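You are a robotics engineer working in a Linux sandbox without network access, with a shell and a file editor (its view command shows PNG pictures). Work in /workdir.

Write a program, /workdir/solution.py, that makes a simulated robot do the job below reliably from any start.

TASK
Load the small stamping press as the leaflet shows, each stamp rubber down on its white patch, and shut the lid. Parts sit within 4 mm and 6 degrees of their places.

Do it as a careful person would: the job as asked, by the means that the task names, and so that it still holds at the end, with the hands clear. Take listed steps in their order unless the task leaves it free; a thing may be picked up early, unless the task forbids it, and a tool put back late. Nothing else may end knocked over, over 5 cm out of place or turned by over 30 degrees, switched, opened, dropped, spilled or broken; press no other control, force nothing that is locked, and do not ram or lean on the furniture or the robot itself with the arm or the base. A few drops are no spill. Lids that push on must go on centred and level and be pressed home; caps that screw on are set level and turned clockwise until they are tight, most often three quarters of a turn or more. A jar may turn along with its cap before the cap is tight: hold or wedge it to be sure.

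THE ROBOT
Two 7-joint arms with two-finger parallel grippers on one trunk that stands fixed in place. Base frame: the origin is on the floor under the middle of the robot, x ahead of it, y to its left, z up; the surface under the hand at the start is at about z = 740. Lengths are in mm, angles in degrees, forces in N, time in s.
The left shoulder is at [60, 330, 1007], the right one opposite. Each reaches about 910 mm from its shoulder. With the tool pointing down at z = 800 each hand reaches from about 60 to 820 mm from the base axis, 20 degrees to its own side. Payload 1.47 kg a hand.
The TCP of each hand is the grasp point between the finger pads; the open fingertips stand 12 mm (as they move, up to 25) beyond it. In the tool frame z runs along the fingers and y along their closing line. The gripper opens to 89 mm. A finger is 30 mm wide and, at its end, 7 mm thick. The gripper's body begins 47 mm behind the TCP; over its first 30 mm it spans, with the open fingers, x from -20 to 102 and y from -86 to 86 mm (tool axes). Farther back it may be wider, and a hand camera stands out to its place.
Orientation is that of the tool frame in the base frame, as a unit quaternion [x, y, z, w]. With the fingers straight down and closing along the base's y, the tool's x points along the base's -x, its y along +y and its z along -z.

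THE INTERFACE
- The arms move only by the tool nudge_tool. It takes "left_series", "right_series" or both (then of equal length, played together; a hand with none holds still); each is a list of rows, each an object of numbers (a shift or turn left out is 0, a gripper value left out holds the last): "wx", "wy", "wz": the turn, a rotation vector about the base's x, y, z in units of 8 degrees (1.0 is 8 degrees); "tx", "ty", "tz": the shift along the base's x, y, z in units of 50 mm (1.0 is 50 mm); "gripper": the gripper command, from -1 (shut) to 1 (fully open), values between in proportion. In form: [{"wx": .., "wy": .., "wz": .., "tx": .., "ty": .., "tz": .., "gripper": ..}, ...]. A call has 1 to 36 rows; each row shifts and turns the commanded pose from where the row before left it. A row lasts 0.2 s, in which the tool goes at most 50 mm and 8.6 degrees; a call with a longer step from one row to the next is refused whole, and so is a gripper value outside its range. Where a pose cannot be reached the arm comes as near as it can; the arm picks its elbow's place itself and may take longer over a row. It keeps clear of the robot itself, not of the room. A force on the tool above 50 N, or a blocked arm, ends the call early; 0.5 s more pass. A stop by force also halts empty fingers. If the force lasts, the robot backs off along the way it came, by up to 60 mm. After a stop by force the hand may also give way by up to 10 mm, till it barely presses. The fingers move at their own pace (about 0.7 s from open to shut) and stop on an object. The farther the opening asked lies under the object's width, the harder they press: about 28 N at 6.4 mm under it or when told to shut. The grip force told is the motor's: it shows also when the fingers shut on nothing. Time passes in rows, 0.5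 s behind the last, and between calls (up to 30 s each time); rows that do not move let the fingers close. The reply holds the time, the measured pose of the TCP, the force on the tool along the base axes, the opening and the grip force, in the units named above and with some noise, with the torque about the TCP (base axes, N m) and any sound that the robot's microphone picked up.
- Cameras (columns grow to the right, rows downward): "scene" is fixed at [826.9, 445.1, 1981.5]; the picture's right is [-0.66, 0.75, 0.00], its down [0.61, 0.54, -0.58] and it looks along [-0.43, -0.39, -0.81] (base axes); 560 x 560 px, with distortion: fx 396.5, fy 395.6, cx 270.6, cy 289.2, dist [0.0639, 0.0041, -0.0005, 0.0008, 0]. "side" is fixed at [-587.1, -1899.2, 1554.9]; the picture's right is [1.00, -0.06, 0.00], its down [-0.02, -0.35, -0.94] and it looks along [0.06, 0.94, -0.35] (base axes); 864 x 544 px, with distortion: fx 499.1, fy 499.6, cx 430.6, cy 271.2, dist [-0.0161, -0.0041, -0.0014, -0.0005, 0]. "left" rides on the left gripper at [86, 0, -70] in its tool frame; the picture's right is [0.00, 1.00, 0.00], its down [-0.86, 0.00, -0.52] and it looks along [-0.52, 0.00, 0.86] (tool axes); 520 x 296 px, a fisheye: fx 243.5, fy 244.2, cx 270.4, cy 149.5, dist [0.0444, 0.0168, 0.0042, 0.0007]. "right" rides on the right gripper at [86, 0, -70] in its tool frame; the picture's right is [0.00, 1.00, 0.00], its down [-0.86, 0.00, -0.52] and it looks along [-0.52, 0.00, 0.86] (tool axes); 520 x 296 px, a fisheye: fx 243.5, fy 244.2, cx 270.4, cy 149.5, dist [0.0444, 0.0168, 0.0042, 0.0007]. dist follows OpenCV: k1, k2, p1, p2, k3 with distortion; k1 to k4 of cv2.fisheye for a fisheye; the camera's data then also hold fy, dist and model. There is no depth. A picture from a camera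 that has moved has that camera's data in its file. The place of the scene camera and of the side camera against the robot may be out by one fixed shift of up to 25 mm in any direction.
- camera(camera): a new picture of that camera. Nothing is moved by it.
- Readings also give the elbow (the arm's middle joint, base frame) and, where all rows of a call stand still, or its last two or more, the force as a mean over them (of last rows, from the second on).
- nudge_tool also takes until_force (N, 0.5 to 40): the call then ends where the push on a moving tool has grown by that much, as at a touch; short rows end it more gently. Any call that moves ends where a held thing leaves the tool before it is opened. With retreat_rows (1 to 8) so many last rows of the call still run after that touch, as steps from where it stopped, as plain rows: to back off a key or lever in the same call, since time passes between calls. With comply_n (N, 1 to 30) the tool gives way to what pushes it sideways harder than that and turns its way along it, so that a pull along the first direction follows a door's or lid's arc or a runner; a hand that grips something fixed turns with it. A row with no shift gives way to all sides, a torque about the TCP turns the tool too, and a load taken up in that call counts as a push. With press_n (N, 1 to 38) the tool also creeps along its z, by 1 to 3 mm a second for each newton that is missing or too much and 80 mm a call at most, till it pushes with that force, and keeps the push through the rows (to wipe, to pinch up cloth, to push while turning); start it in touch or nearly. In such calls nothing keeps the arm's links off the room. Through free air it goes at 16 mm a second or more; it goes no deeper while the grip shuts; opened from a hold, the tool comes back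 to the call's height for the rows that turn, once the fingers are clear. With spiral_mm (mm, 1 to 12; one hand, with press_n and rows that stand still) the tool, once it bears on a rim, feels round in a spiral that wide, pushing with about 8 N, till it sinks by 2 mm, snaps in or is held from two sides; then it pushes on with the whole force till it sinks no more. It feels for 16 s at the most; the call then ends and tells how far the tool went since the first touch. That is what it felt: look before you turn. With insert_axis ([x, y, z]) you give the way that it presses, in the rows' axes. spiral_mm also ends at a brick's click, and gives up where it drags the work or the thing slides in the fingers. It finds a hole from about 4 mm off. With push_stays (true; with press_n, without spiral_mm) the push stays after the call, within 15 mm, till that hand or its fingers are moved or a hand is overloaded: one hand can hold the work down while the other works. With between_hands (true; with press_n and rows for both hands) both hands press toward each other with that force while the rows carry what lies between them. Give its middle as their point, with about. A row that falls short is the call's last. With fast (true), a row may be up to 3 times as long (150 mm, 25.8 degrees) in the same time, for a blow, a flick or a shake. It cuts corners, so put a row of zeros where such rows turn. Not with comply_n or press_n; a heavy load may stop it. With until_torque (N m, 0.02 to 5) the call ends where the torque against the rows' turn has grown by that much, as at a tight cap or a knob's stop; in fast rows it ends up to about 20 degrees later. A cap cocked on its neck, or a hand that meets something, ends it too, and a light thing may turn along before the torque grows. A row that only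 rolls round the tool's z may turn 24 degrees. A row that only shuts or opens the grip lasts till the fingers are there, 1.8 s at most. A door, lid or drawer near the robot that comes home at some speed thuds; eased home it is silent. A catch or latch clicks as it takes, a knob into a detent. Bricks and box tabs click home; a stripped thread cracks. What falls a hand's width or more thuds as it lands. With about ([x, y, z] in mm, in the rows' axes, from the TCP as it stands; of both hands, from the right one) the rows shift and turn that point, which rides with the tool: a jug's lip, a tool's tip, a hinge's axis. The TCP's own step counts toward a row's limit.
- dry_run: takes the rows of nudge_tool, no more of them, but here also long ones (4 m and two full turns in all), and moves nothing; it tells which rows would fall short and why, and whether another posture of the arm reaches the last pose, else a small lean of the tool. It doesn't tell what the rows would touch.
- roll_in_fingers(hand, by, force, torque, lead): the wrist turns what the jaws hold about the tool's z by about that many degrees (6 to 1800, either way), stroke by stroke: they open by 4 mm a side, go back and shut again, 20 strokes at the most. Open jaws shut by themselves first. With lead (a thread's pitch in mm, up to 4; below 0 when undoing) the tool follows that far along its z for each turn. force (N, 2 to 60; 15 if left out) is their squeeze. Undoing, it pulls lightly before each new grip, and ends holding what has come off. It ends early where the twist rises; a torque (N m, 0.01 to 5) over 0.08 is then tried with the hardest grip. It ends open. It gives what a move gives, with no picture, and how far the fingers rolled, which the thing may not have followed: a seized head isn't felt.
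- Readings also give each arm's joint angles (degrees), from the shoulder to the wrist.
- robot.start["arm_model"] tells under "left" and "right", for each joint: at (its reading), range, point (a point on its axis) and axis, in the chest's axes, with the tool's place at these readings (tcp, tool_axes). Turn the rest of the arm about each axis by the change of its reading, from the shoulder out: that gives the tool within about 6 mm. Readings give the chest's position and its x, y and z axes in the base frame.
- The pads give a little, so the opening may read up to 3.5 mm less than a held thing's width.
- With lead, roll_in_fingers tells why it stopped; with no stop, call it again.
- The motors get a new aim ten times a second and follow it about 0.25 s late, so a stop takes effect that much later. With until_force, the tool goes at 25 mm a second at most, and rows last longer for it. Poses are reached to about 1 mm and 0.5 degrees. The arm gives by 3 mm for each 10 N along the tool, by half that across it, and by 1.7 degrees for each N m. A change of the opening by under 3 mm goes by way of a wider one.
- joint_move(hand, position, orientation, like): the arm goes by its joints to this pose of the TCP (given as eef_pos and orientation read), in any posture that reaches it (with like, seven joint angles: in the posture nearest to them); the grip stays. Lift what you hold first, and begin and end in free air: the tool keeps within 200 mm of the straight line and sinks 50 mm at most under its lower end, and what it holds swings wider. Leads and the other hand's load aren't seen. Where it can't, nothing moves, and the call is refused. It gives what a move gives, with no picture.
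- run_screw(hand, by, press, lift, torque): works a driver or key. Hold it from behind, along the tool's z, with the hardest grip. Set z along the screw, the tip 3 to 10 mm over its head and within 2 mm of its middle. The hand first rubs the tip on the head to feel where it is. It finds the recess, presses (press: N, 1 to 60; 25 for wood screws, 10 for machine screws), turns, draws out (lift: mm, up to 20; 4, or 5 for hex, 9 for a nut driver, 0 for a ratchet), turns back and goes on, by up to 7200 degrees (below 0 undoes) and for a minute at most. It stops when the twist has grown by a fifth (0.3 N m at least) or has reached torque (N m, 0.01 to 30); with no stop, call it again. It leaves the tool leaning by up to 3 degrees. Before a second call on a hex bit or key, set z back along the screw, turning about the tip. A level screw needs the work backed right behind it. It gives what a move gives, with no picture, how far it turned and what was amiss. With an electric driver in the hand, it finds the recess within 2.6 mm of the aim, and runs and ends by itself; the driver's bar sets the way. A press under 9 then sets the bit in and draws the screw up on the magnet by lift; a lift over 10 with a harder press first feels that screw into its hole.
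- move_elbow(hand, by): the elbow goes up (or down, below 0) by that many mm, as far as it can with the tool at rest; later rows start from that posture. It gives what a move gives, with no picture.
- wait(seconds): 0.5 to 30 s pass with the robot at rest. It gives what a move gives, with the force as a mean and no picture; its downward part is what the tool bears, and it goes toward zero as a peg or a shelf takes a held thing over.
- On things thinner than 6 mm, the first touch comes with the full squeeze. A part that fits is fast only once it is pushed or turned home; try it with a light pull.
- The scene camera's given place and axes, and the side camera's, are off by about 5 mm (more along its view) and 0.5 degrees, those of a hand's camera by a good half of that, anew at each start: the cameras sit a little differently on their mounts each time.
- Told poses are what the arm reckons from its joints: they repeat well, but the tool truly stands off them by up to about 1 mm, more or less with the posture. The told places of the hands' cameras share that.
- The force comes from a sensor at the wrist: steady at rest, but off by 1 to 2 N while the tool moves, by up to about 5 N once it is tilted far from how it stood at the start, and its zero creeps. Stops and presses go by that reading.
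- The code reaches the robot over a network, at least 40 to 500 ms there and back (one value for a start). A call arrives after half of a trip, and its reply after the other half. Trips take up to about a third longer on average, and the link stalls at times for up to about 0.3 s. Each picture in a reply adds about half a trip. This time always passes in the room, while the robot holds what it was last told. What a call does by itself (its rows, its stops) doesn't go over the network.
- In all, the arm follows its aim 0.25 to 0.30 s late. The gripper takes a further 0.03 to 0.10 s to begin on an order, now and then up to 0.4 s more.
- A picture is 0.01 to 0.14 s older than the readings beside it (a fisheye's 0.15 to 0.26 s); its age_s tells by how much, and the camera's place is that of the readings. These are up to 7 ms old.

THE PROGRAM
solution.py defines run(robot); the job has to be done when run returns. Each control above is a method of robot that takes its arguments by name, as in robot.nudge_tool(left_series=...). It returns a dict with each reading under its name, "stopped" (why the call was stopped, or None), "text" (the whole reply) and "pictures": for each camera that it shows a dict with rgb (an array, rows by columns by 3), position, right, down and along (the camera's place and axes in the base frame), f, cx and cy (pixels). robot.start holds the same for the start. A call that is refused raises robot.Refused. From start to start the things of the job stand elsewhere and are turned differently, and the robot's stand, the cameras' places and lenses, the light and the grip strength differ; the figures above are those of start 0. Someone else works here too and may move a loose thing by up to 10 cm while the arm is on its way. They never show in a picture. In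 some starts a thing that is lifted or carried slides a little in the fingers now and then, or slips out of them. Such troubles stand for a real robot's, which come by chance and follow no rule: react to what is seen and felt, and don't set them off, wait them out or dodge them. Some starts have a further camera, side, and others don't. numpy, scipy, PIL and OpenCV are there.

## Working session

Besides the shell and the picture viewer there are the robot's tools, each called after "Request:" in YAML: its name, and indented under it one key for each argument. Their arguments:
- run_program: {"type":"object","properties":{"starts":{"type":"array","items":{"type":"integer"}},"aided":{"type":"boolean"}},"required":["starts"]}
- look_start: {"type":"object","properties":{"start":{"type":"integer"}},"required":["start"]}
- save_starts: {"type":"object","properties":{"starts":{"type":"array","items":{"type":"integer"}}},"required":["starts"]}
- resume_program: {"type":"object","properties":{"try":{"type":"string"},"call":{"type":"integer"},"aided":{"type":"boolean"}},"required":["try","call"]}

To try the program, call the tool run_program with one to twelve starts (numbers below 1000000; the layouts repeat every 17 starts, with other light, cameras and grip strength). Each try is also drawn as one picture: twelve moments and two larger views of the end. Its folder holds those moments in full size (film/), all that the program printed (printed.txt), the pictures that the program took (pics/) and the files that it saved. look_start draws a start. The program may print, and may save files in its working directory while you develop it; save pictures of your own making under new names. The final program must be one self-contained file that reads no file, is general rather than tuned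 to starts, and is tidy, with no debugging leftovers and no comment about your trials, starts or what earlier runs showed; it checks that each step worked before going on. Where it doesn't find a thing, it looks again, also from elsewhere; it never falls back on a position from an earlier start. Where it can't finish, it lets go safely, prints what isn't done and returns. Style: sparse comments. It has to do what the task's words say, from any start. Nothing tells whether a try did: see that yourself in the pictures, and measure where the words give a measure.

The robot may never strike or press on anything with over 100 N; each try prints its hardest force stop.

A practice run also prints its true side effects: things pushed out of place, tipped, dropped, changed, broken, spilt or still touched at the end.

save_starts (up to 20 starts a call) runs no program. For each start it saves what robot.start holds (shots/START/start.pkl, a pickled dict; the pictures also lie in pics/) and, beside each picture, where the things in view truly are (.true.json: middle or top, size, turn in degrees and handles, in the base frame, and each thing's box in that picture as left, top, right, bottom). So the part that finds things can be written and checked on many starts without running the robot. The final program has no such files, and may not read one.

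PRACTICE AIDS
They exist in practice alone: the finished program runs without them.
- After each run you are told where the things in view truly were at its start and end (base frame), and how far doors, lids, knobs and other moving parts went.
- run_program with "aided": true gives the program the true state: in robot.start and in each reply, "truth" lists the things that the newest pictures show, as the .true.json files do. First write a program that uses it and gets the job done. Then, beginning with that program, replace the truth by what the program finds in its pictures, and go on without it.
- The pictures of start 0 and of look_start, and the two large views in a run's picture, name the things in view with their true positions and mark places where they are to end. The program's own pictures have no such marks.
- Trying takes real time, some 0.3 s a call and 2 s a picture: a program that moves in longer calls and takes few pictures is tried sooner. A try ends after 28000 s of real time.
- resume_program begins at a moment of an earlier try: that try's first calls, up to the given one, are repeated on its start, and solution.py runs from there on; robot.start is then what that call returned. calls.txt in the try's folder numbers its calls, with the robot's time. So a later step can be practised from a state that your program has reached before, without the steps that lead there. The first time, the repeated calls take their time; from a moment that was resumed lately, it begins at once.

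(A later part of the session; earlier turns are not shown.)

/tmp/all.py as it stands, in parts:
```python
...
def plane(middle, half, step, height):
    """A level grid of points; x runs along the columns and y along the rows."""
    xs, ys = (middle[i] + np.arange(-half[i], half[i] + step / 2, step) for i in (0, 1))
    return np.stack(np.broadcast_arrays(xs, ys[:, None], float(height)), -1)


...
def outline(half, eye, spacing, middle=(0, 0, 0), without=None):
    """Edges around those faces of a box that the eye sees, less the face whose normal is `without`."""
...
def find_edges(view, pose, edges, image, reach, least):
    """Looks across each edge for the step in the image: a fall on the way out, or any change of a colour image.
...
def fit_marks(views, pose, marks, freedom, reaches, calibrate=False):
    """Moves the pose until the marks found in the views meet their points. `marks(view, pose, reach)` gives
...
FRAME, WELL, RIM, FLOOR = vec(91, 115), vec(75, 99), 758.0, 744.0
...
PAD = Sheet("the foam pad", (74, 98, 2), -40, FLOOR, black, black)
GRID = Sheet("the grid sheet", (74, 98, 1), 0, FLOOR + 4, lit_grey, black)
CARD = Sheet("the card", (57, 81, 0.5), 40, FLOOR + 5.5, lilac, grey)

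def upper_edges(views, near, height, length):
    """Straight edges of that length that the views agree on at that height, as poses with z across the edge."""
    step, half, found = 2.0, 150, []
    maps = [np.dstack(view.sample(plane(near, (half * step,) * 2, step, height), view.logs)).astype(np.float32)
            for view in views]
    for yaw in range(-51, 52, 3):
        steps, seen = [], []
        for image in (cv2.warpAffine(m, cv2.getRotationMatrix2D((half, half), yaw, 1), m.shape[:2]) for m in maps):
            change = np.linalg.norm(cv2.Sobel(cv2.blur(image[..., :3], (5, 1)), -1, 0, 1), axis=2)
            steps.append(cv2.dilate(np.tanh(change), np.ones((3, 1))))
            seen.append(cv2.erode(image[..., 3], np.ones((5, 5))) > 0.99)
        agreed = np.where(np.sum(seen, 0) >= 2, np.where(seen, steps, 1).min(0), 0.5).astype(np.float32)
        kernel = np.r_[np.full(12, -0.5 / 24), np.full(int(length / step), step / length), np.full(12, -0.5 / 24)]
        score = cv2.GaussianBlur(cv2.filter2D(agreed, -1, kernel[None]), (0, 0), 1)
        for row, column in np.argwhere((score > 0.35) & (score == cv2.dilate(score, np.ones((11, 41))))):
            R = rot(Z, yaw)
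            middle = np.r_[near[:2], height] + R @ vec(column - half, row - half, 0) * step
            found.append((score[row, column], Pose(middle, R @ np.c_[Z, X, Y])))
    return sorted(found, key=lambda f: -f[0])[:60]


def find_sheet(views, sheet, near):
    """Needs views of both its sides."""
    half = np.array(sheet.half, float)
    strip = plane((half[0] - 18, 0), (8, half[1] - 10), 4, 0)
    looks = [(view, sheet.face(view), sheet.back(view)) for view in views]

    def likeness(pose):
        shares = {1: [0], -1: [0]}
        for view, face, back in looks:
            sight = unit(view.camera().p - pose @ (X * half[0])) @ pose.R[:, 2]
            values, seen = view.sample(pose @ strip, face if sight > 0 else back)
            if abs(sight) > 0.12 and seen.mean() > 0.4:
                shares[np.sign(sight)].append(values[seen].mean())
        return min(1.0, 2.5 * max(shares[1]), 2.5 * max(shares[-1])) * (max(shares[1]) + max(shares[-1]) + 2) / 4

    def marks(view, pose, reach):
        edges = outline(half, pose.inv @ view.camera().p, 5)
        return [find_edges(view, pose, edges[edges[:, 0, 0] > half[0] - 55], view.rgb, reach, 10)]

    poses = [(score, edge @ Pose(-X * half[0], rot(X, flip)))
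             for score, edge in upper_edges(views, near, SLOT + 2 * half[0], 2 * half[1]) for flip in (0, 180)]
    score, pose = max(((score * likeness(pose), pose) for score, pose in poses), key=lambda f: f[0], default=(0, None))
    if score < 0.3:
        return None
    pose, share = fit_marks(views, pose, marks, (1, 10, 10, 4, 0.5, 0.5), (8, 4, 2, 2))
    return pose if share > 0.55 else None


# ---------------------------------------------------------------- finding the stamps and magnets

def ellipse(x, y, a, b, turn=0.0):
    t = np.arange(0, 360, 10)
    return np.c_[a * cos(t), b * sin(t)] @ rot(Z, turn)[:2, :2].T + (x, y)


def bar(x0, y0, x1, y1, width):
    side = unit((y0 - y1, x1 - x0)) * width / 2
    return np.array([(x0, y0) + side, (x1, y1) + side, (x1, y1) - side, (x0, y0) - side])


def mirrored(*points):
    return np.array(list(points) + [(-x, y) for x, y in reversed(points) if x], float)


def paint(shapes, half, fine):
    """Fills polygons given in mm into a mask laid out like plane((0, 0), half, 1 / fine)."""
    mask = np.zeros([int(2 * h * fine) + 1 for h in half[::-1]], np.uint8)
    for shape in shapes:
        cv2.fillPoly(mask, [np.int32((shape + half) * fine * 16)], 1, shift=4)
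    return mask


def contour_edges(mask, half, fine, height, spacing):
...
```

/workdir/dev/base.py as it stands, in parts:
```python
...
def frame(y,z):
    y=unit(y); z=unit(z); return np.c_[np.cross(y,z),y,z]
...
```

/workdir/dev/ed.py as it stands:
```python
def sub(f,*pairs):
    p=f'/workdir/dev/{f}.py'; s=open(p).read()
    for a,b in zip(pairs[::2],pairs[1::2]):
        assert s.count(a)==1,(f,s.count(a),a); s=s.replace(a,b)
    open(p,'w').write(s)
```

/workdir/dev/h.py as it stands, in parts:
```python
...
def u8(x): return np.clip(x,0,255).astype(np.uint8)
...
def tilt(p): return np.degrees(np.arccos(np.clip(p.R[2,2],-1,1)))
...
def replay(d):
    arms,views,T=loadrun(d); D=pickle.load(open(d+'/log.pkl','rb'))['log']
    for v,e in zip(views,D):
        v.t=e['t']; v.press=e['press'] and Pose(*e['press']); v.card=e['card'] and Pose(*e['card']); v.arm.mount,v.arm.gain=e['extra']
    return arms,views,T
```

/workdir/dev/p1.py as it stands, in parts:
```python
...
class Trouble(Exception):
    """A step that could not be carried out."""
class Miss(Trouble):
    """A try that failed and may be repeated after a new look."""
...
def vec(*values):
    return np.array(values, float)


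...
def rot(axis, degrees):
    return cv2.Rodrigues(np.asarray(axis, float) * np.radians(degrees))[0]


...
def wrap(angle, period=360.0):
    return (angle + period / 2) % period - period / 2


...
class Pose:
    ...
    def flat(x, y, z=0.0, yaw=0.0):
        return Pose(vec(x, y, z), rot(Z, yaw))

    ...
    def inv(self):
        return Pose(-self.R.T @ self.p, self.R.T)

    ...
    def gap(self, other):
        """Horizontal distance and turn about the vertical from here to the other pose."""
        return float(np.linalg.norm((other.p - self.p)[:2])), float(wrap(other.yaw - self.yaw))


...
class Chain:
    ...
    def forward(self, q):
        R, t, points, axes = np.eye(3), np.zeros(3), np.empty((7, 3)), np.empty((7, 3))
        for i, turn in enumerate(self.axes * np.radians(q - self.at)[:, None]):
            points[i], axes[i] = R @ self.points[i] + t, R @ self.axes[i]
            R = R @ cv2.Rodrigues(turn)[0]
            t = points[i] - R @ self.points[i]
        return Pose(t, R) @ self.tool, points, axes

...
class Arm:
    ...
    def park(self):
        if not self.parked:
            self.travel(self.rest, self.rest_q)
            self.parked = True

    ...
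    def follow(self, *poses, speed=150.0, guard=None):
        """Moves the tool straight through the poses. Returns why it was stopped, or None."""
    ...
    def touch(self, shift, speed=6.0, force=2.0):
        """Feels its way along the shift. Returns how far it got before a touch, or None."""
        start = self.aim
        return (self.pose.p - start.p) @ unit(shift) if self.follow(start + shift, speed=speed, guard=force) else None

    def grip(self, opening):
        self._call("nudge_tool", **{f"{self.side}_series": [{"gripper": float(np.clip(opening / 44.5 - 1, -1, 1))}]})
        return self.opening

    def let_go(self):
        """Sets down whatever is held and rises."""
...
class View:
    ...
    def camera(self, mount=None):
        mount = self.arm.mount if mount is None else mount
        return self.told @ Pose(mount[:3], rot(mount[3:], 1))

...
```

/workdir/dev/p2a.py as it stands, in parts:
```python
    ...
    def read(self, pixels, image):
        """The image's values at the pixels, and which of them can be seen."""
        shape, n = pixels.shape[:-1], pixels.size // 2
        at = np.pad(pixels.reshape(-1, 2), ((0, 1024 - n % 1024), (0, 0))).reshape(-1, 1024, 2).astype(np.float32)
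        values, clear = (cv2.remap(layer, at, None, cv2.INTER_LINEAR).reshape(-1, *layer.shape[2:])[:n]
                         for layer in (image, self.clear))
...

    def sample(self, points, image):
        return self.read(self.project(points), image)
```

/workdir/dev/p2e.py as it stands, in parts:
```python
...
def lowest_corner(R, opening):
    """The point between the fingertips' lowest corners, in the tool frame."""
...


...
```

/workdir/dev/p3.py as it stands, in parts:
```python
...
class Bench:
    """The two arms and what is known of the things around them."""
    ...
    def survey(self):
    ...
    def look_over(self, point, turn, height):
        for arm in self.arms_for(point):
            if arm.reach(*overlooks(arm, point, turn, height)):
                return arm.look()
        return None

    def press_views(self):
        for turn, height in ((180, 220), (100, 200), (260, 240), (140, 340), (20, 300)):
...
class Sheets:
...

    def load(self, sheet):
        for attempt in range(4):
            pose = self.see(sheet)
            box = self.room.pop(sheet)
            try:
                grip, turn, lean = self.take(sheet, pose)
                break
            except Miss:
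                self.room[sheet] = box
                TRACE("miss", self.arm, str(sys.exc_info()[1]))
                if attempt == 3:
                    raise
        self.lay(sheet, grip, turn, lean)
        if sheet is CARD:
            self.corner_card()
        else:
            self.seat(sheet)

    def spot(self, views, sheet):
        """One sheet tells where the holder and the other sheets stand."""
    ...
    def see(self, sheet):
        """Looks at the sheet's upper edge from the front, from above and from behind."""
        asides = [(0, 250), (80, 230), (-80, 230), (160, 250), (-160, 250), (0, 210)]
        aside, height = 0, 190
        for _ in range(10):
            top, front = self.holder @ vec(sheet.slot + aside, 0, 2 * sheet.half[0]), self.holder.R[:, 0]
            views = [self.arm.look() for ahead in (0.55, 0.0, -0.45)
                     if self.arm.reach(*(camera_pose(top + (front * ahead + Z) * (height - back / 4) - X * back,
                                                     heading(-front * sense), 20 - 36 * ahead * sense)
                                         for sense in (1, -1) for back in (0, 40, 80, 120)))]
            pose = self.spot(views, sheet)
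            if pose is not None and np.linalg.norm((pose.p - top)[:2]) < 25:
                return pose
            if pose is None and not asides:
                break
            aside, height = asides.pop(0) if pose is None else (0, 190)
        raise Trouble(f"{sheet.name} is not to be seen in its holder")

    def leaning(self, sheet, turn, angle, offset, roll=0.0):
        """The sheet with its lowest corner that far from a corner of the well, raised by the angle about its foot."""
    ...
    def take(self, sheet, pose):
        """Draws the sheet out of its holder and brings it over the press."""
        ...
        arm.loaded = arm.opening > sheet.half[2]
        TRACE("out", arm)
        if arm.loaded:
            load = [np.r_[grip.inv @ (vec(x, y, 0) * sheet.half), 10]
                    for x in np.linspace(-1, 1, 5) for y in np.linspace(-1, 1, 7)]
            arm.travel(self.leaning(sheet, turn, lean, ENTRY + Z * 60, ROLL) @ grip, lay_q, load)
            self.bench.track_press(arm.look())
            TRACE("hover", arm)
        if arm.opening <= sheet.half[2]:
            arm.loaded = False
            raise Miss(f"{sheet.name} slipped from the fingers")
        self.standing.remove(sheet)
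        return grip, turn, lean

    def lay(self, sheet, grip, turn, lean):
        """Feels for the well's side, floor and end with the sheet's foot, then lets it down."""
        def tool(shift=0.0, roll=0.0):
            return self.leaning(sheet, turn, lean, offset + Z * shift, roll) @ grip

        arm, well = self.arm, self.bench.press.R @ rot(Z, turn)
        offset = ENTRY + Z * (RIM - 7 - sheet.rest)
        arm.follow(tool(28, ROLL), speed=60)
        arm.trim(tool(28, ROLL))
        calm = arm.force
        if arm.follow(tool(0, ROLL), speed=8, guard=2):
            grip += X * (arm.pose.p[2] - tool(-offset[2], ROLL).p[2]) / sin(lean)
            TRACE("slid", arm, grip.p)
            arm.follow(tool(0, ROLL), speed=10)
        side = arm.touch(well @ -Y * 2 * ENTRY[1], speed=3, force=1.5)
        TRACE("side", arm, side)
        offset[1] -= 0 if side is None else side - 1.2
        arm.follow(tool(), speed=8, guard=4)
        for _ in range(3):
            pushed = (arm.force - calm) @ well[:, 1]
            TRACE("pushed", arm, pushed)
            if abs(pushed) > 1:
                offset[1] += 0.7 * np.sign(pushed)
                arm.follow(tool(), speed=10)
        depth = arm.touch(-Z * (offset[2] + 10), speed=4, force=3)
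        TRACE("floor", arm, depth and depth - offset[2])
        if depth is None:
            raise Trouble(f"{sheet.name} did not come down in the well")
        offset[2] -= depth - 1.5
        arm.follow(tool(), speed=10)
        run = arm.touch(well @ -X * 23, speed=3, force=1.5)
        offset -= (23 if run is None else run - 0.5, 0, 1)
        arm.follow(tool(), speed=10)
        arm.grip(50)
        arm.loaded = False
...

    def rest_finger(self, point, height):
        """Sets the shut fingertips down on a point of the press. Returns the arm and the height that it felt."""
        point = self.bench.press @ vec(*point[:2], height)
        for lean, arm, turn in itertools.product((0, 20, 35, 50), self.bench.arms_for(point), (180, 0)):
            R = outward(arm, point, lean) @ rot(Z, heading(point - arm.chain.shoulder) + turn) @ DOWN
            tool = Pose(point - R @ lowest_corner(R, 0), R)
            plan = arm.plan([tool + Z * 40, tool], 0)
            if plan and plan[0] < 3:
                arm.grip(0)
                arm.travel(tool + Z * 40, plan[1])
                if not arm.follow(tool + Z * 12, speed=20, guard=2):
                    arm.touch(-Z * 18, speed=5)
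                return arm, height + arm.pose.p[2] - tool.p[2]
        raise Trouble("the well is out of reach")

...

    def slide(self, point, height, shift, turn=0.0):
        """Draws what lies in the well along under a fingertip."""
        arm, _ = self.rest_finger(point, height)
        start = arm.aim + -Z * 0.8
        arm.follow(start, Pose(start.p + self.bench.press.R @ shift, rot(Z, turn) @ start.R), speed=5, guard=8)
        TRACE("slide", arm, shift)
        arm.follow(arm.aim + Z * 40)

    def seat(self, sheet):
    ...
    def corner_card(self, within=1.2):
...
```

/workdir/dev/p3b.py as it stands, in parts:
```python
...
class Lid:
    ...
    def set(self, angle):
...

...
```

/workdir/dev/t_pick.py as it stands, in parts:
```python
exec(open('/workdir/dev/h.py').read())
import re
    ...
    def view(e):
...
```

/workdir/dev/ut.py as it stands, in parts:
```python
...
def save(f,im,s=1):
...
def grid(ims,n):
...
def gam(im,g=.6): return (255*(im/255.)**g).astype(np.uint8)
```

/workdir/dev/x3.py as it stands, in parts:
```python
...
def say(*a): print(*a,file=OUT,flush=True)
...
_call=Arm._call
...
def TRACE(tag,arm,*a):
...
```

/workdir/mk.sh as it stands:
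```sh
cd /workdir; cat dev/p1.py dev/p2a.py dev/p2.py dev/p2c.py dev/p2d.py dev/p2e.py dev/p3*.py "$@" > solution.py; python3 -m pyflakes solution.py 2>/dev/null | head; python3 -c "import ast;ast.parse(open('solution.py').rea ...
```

Request:
resume_program:
  try: "037_start104"
  call: 76
  aided: true

```text
start 104: the program ran to its end; ended at 188 s after 42 calls; force stops 0; side effects: none; picture: runs/038_start104/film.png
truly, at the start (base frame, mm): small stamping press middle [616.0, -41.0, 749.0], turned 89.0 degrees; daisy rubber stamp middle [695.0, 362.0, 752.0], turned 90.0 degrees; butterfly rubber stamp middle [695.0, 298.0, 752.0], turned 90.0 degrees; star rubber stamp middle [696.0, 234.0, 752.0], turned 90.0 degrees; leaf rubber stamp middle [628.0, 370.0, 752.0], turned 90.0 degrees; heart rubber stamp middle [627.0, 322.0, 752.0], turned 90.0 degrees; greeting rubber stamp middle [628.0, 248.0, 752.0], turned 90.0 degrees; teal magnet middle [712.0, 426.0, 744.0], turned -147.0 degrees; teal magnet middle [764.0, 394.0, 744.0], turned 95.0 degrees; teal magnet middle [779.0, 452.0, 744.0], turned -35.0 degrees; teal magnet middle [459.0, 56.0, 744.0], turned 54.0 degrees; lilac card panel middle [601.0, -278.0, 803.0], turned -108.0 degrees; magnetic grid sheet middle [589.0, -317.0, 820.0], turned -108.0 degrees; thick foam pad middle [577.0, -355.0, 820.0], turned 72.0 degrees; sheet holder middle [589.0, -317.0, 756.0], turned -108.0 degrees
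truly, at the end (base frame, mm): small stamping press middle [616.0, -41.0, 749.0], turned 89.0 degrees; daisy rubber stamp middle [695.0, 362.0, 752.0], turned 90.0 degrees; butterfly rubber stamp middle [695.0, 298.0, 752.0], turned 90.0 degrees; star rubber stamp middle [696.0, 234.0, 752.0], turned 90.0 degrees; leaf rubber stamp middle [628.0, 370.0, 752.0], turned 90.0 degrees; heart rubber stamp middle [627.0, 322.0, 752.0], turned 90.0 degrees; greeting rubber stamp middle [628.0, 248.0, 752.0], turned 90.0 degrees; teal magnet middle [712.0, 426.0, 744.0], turned -147.0 degrees; teal magnet middle [764.0, 394.0, 744.0], turned 95.0 degrees; teal magnet middle [779.0, 452.0, 744.0], turned -35.0 degrees; teal magnet middle [459.0, 56.0, 744.0], turned 54.0 degrees; lilac card panel middle [601.0, -278.0, 803.0], turned 72.0 degrees; magnetic grid sheet middle [589.0, -316.0, 820.0], turned 72.0 degrees; thick foam pad middle [618.0, -45.0, 753.0], turned 89.0 degrees; small press lid middle [619.0, 148.0, 760.0], turned to 178.0 degrees (shut 0.0, open 178.0); press leaflet middle [850.0, 46.0, 873.0], turned -90.0 degrees
truly, parts that move: small press lid turns from 0 (shut) to 178 (open) degrees: 178 at the start, 178 to 178 on the way, 178 at the end
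fo7.3 gr281.9/y-17/t90 li224.2/y-17/t90 te168.6/y-35 te125.4/y-35 te141.9/y55 te227.6/y55 st273.7/y-179 bu350.6/y-164 da458.0/y-179 gr315.6/y-179 le274.0/y-19/t0 he386.4/y-179 lid[178.0]
```

```bash
cd /workdir; cat runs/038_start104/trace.txt | cut -c1-200; python3 - <<'EOF'
exec(open('dev/h.py').read())
arms,V,T=replay('runs/038_start104')
save('/tmp/a.png',grid([gam(u8(v.rgb),.7) for v in V],2))
EOF
```

```text
122 track False 0.49 0.55 -0.03  r o88.9
track True
126 track False 0.63 0.44 0.01  r o88.9
track True
131 track False 0.56 0.62 0.10  r o88.9
track True
pad [-38.5  17.6 760. ] -20.562897427012572 0
152 slide [ 38.5 -17.6  -0. ]  r o0.0
156 track False 0.72 0.60 -0.06  r o88.4
track True
pad [ -6.9   0.1 760. ] -5.502615203537587 0
168 slide [ 6.9 -0.1 -0. ]  r o0.0 |thick  [ -2.5  -1.1 760. ] y-2 t0
173 track False 0.69 0.32 0.03  r o88.9
track True
pad [ -1.8   0.8 760. ] -2.5323812627443516 0
183 slide [ 1.8 -0.8 -0. ]  r o0.0 |thick  [ -0.5  -2.1 753. ] y0 t4
188 track False 0.98 0.30 -0.08  r o88.9
track True
pad [ -0.   -0.9 753. ] -0.4529829591374721 4
END fo7.3 gr281.9/y-17/t90 li224.2/y-17/t90 te168.6/y-35 te125.4/y-35 te141.9/y55 te227.6/y55 st273.7/y-179 bu350.6/y-164 da458.0/y-179 gr315.6/y-179 le274.0/y-19/t0 he386.4/y-179 lid[178.0]
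```

View /tmp/a.png

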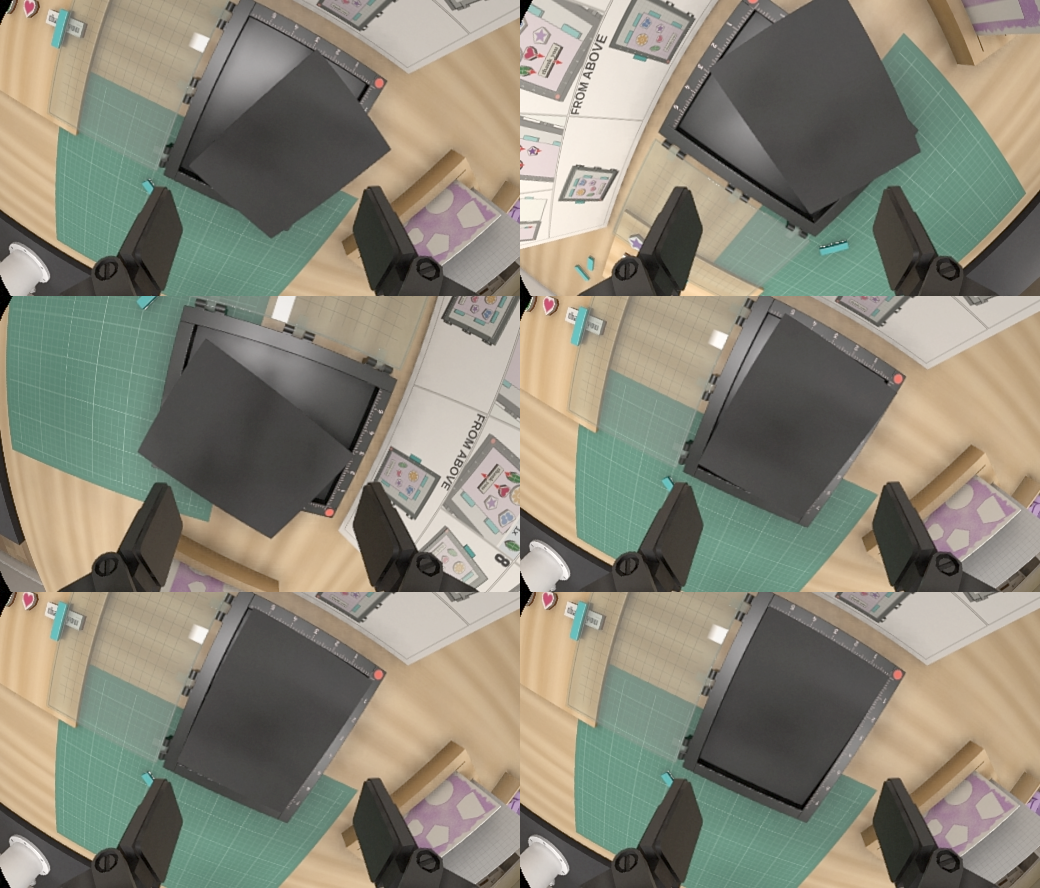

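```bash
cd /workdir; cp -r dev /tmp/dev_before_fetch; cat > /tmp/e.py <<'EOF'
exec(open('dev/ed.py').read())
sub('p2',
'''    return pose if share > 0.55 else None
''','''    return pose if share > 0.55 else None


def find_fallen(views, sheet, press):
    """A sheet that lies on the press, in the press's frame. The well's own outline does not count."""
    def marks(view, pose, reach):
        return [find_edges(view, pose, outline((*sheet.half[:2], 0), 100 * Z, 5, sheet.half[2] * Z), view.rgb, reach, 6)]

    step, half, found = 2.0, 130, []
    points = press @ plane((0, 0), (half * step,) * 2, step, RIM)
    maps = [np.dstack(view.sample(points, view.logs)).astype(np.float32) for view in views]
    for yaw in range(-90, 90, 3):
        score = 0
        for axis in (0, 1):
            kernel = np.zeros([int(2 * sheet.half[i] / step) + 1 for i in (1 - axis, axis)], np.float32)
            kernel[[0, -1]] = 0.25 / kernel.shape[1]
            agreed = cv2.filter2D(agreed_steps(maps, yaw + 90 * axis, 3), -1, kernel)
            score = score + np.rot90(agreed, -axis)
        for row, column in np.argwhere((score > 0.35) & (score == cv2.dilate(score, np.ones((11, 11))))):
            middle = rot(Z, yaw) @ vec(column - half, row - half, 0) * step
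            found.append((score[row, column], press @ Pose.flat(*middle[:2], RIM, yaw)))
    fits = [fit_marks(views, pose, marks, (10, 10, 6, 5, 5, 4), (8, 4, 2, 2))
            for _, pose in sorted(found, key=lambda f: -f[0])[:8]]
    fits = [(press.inv @ pose, share) for pose, share in fits if np.linalg.norm(press.gap(pose)) > 2]
    pose, share = max(fits, key=lambda fit: fit[1], default=(None, 0))
    return pose if share > 0.5 else None
''',
'''def upper_edges(views, near, height, length):
''','''def agreed_steps(maps, yaw, gain=1):
    """Steps from row to row that all level maps show when they are turned by the yaw."""
    steps, seen, turn = [], [], cv2.getRotationMatrix2D((len(maps[0]) // 2,) * 2, yaw, 1)
    for image in (cv2.warpAffine(m, turn, m.shape[:2]) for m in maps):
        change = np.linalg.norm(cv2.Sobel(cv2.blur(image[..., :3], (5, 1)), -1, 0, 1), axis=2)
        steps.append(cv2.dilate(np.tanh(gain * change), np.ones((3, 1))))
        seen.append(cv2.erode(image[..., 3], np.ones((5, 5))) > 0.99)
    return np.where(np.sum(seen, 0) >= 2, np.where(seen, steps, 1).min(0), 0.5).astype(np.float32)


def upper_edges(views, near, height, length):
''',
'''        steps, seen = [], []
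        for image in (cv2.warpAffine(m, cv2.getRotationMatrix2D((half, half), yaw, 1), m.shape[:2]) for m in maps):
            change = np.linalg.norm(cv2.Sobel(cv2.blur(image[..., :3], (5, 1)), -1, 0, 1), axis=2)
            steps.append(cv2.dilate(np.tanh(change), np.ones((3, 1))))
            seen.append(cv2.erode(image[..., 3], np.ones((5, 5))) > 0.99)
        agreed = np.where(np.sum(seen, 0) >= 2, np.where(seen, steps, 1).min(0), 0.5).astype(np.float32)
''','',
'''cv2.filter2D(agreed, -1, kernel[None])''','''cv2.filter2D(agreed_steps(maps, yaw), -1, kernel[None])''')
EOF
python3 /tmp/e.py; cat > /tmp/t.py <<'EOF'
exec(open('dev/h.py').read())
arms,V,T=replay('runs/038_start104')
for vs in (V[:3],V[:2],V[3:4]*2,V[4:5]*2,V[5:6]*2):
    t=time.time(); p=find_fallen(vs,PAD,V[-1].press); print(p and (p.p,round(p.yaw,1),round(tilt(p),1)),round(time.time()-t,1))
EOF
python3 /tmp/t.py
```

```text
(array([-38.58,  16.16, 760.76]), -20.0, np.float64(0.2)) 3.2
(array([-38.71,  16.09, 760.64]), -19.9, np.float64(0.3)) 13.6
(array([165.41,  61.23, 750.8 ]), 0.6, np.float64(3.6)) 5.6
(array([165.48,  61.68, 750.16]), 0.6, np.float64(3.3)) 5.9
(array([  1.28,  -1.73, 760.74]), -0.2, np.float64(0.6)) 5.6
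```

```bash
cd /workdir; cat > /tmp/e.py <<'EOF'
exec(open('dev/ed.py').read())
s=open('dev/p3.py').read()
a=s.index('    def load(self, sheet):'); b=s.index('        if sheet is CARD:\n            self.corner_card()')
s=s[:a]+'''    def load(self, sheet):
        for attempt in range(4):
            pose = self.see(sheet)
            if pose is None and not attempt:
                raise Trouble(f"{sheet.name} is not to be seen in its holder")
            box = self.room.pop(sheet)
            try:
                if pose is None:
                    self.fetch(sheet)
                else:
                    self.lay(sheet, *self.take(sheet, pose))
                break
            except Miss:
                self.room[sheet] = box
                TRACE("miss", self.arm, str(sys.exc_info()[1]))
                if attempt == 3:
                    raise
        self.standing.remove(sheet)
'''+s[b:]
open('dev/p3.py','w').write(s)
sub('p3',
'''        raise Trouble(f"{sheet.name} is not to be seen in its holder")

    def leaning''','''        return None

    def leaning''',
'''        if arm.opening <= sheet.half[2]:
            arm.loaded = False
            raise Miss(f"{sheet.name} slipped from the fingers")
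        self.standing.remove(sheet)
        return grip, turn, lean
''','''        self.hold_check(sheet)
        return grip, turn, lean

    def hold_check(self, sheet):
        if self.arm.opening <= sheet.half[2]:
            self.arm.loaded = False
            self.arm.let_go()
            raise Miss(f"{sheet.name} slipped from the fingers")
''',
'''        calm = arm.force
''','''        self.hold_check(sheet)
        calm = arm.force
''',
'''        side = arm.touch(well''','''        self.hold_check(sheet)
        side = arm.touch(well''',
'''        depth = arm.touch(-Z * (offset[2] + 10), speed=4, force=3)
''','''        depth = arm.touch(-Z * (offset[2] + 10), speed=4, force=3)
        self.hold_check(sheet)
''',
'''    def rest_finger(self, point, height):
        """Sets the shut fingertips down''','''    def rest_finger(self, point, height, opening=0):
        """Sets the fingertips down''',
'''            tool = Pose(point - R @ lowest_corner(R, 0), R)
            plan = arm.plan([tool + Z * 40, tool], 0)
            if plan and plan[0] < 3:
                arm.grip(0)
''','''            tool = Pose(point - R @ lowest_corner(R, opening), R)
            plan = arm.plan([tool + Z * 40, tool], opening)
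            if plan and plan[0] < 3:
                arm.grip(opening)
''',
'''    def slide(self, point, height, shift, turn=0.0):
        """Draws what lies in the well along under a fingertip."""
        arm, _ = self.rest_finger(point, height)
        start = arm.aim + -Z * 0.8
        arm.follow(start, Pose(start.p + self.bench.press.R @ shift, rot(Z, turn) @ start.R), speed=5, guard=8)
        TRACE("slide", arm, shift)
        arm.follow(arm.aim + Z * 40)
''','''    def slide(self, point, height, shift, turn=0.0, opening=0):
        """Draws what lies on the press along under the fingertips."""
        arm, _ = self.rest_finger(point, height, opening)
        start, tip = arm.aim + -Z * 0.8, lowest_corner(arm.aim.R, opening)
        R = rot(Z, turn) @ start.R
        arm.follow(start, Pose(start @ tip + self.bench.press.R @ shift - R @ tip, R), speed=5, guard=8)
        TRACE("slide", arm, shift)
        arm.follow(arm.aim + Z * 40)

    def fetch(self, sheet):
        """Draws a sheet that has fallen on the press into the well."""
        for _ in range(6):
            views = [self.bench.look_over(self.bench.press.p, turn, 250) for turn in (180, 100, 260)]
            pose = find_fallen([view for view in views if view], sheet, self.bench.press)
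            TRACE("fallen", self.arm, pose and (pose.p, pose.yaw, pose.R[2]))
            if pose is None or pose.p[2] < RIM - 3:
                return
            inside = np.subtract(sheet.half, (45, 45, 0))
            spot = np.r_[np.clip(pose.inv @ (Z * RIM), -inside, inside)[:2], sheet.half[2]]
            point = pose @ spot
            self.slide(point, point[2], (spot - point) * (1, 1, 0), -pose.yaw, 50)
''')
EOF
python3 /tmp/e.py
cat > dev/x_drop.py <<'EOF'

# practice only: lets each sheet go at a random share of its carry
_travel=Arm.travel; RNG=[None]; NOW=[None]; DONE=set()
def travel(self,goal,q,load=()):
    if not len(load) or NOW[0] in DONE: return _travel(self,goal,q,load)
    DONE.add(NOW[0]); way=[self.q]; jm=self._joint_move
    self._joint_move=lambda g,qq: way.append(qq)
    self.other.park(); _travel(self,goal,q,load); del self._joint_move
    L=np.cumsum([0]+[np.abs(b-a).max()+15 for a,b in zip(way,way[1:])]); s=RNG[0].uniform(*SHARE)
    for i in range(1,len(way)):
        f=min(1,(s*L[-1]-L[i-1])/(L[i]-L[i-1])); qq=way[i-1]+f*(way[i]-way[i-1]); jm(self.chain.forward(qq)[0],qq)
        if f<1: break
    self.grip(9); self._call('wait',seconds=1.0); self.grip(0); say('DROP',NOW[0].name,round(s,2),B[0].press.inv@self.pose.p)
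Arm.travel=travel
def true_sheet(b,sheet,T=None):
    n={PAD:'foam',GRID:'grid',CARD:'lilac'}[sheet]; t=[t for t in T or b.left.state['truth'] if n in t['name'] and 'size' in t]
    if not t: return None
    t=t[0]; p=b.press.inv@Pose.flat(*t['centre'],t['yaw']); return f"{p.p} y{wrap(p.yaw):.0f} t{t['tilt']}"
_ff=find_fallen
def find_fallen(views,sheet,press):
    say('   true',true_sheet(B[0],sheet)); return _ff(views,sheet,press)
SHARE=(0.15,1.05)
_see=Sheets.see
def see(self,sheet):
    if sheet in DONE:
        n={PAD:'foam',GRID:'grid',CARD:'lilac'}[sheet]; t=[t for t in self.arm.robot.camera(camera='scene')['truth'] if n in t['name'] and 'size' in t]
        if not t or abs(t[0]['tilt']-90)>3: return None
    return _see(self,sheet)
Sheets.see=see
def _run(robot):
    b=Bench(robot); TRACE('start',b); b.survey(); s=Sheets(b); RNG[0]=np.random.default_rng(int(abs(b.left.chain.at).sum()*10+b.press.p[0]*100))
    for sheet in (PAD,GRID,CARD):
        NOW[0]=sheet
        try: s.load(sheet); say('OK',sheet.name)
        except Trouble as e:
            say('TROUBLE',e); b.right.let_go(); break
EOF
sh mk.sh dev/x3.py dev/x_drop.py
```

```text
(no output)
```

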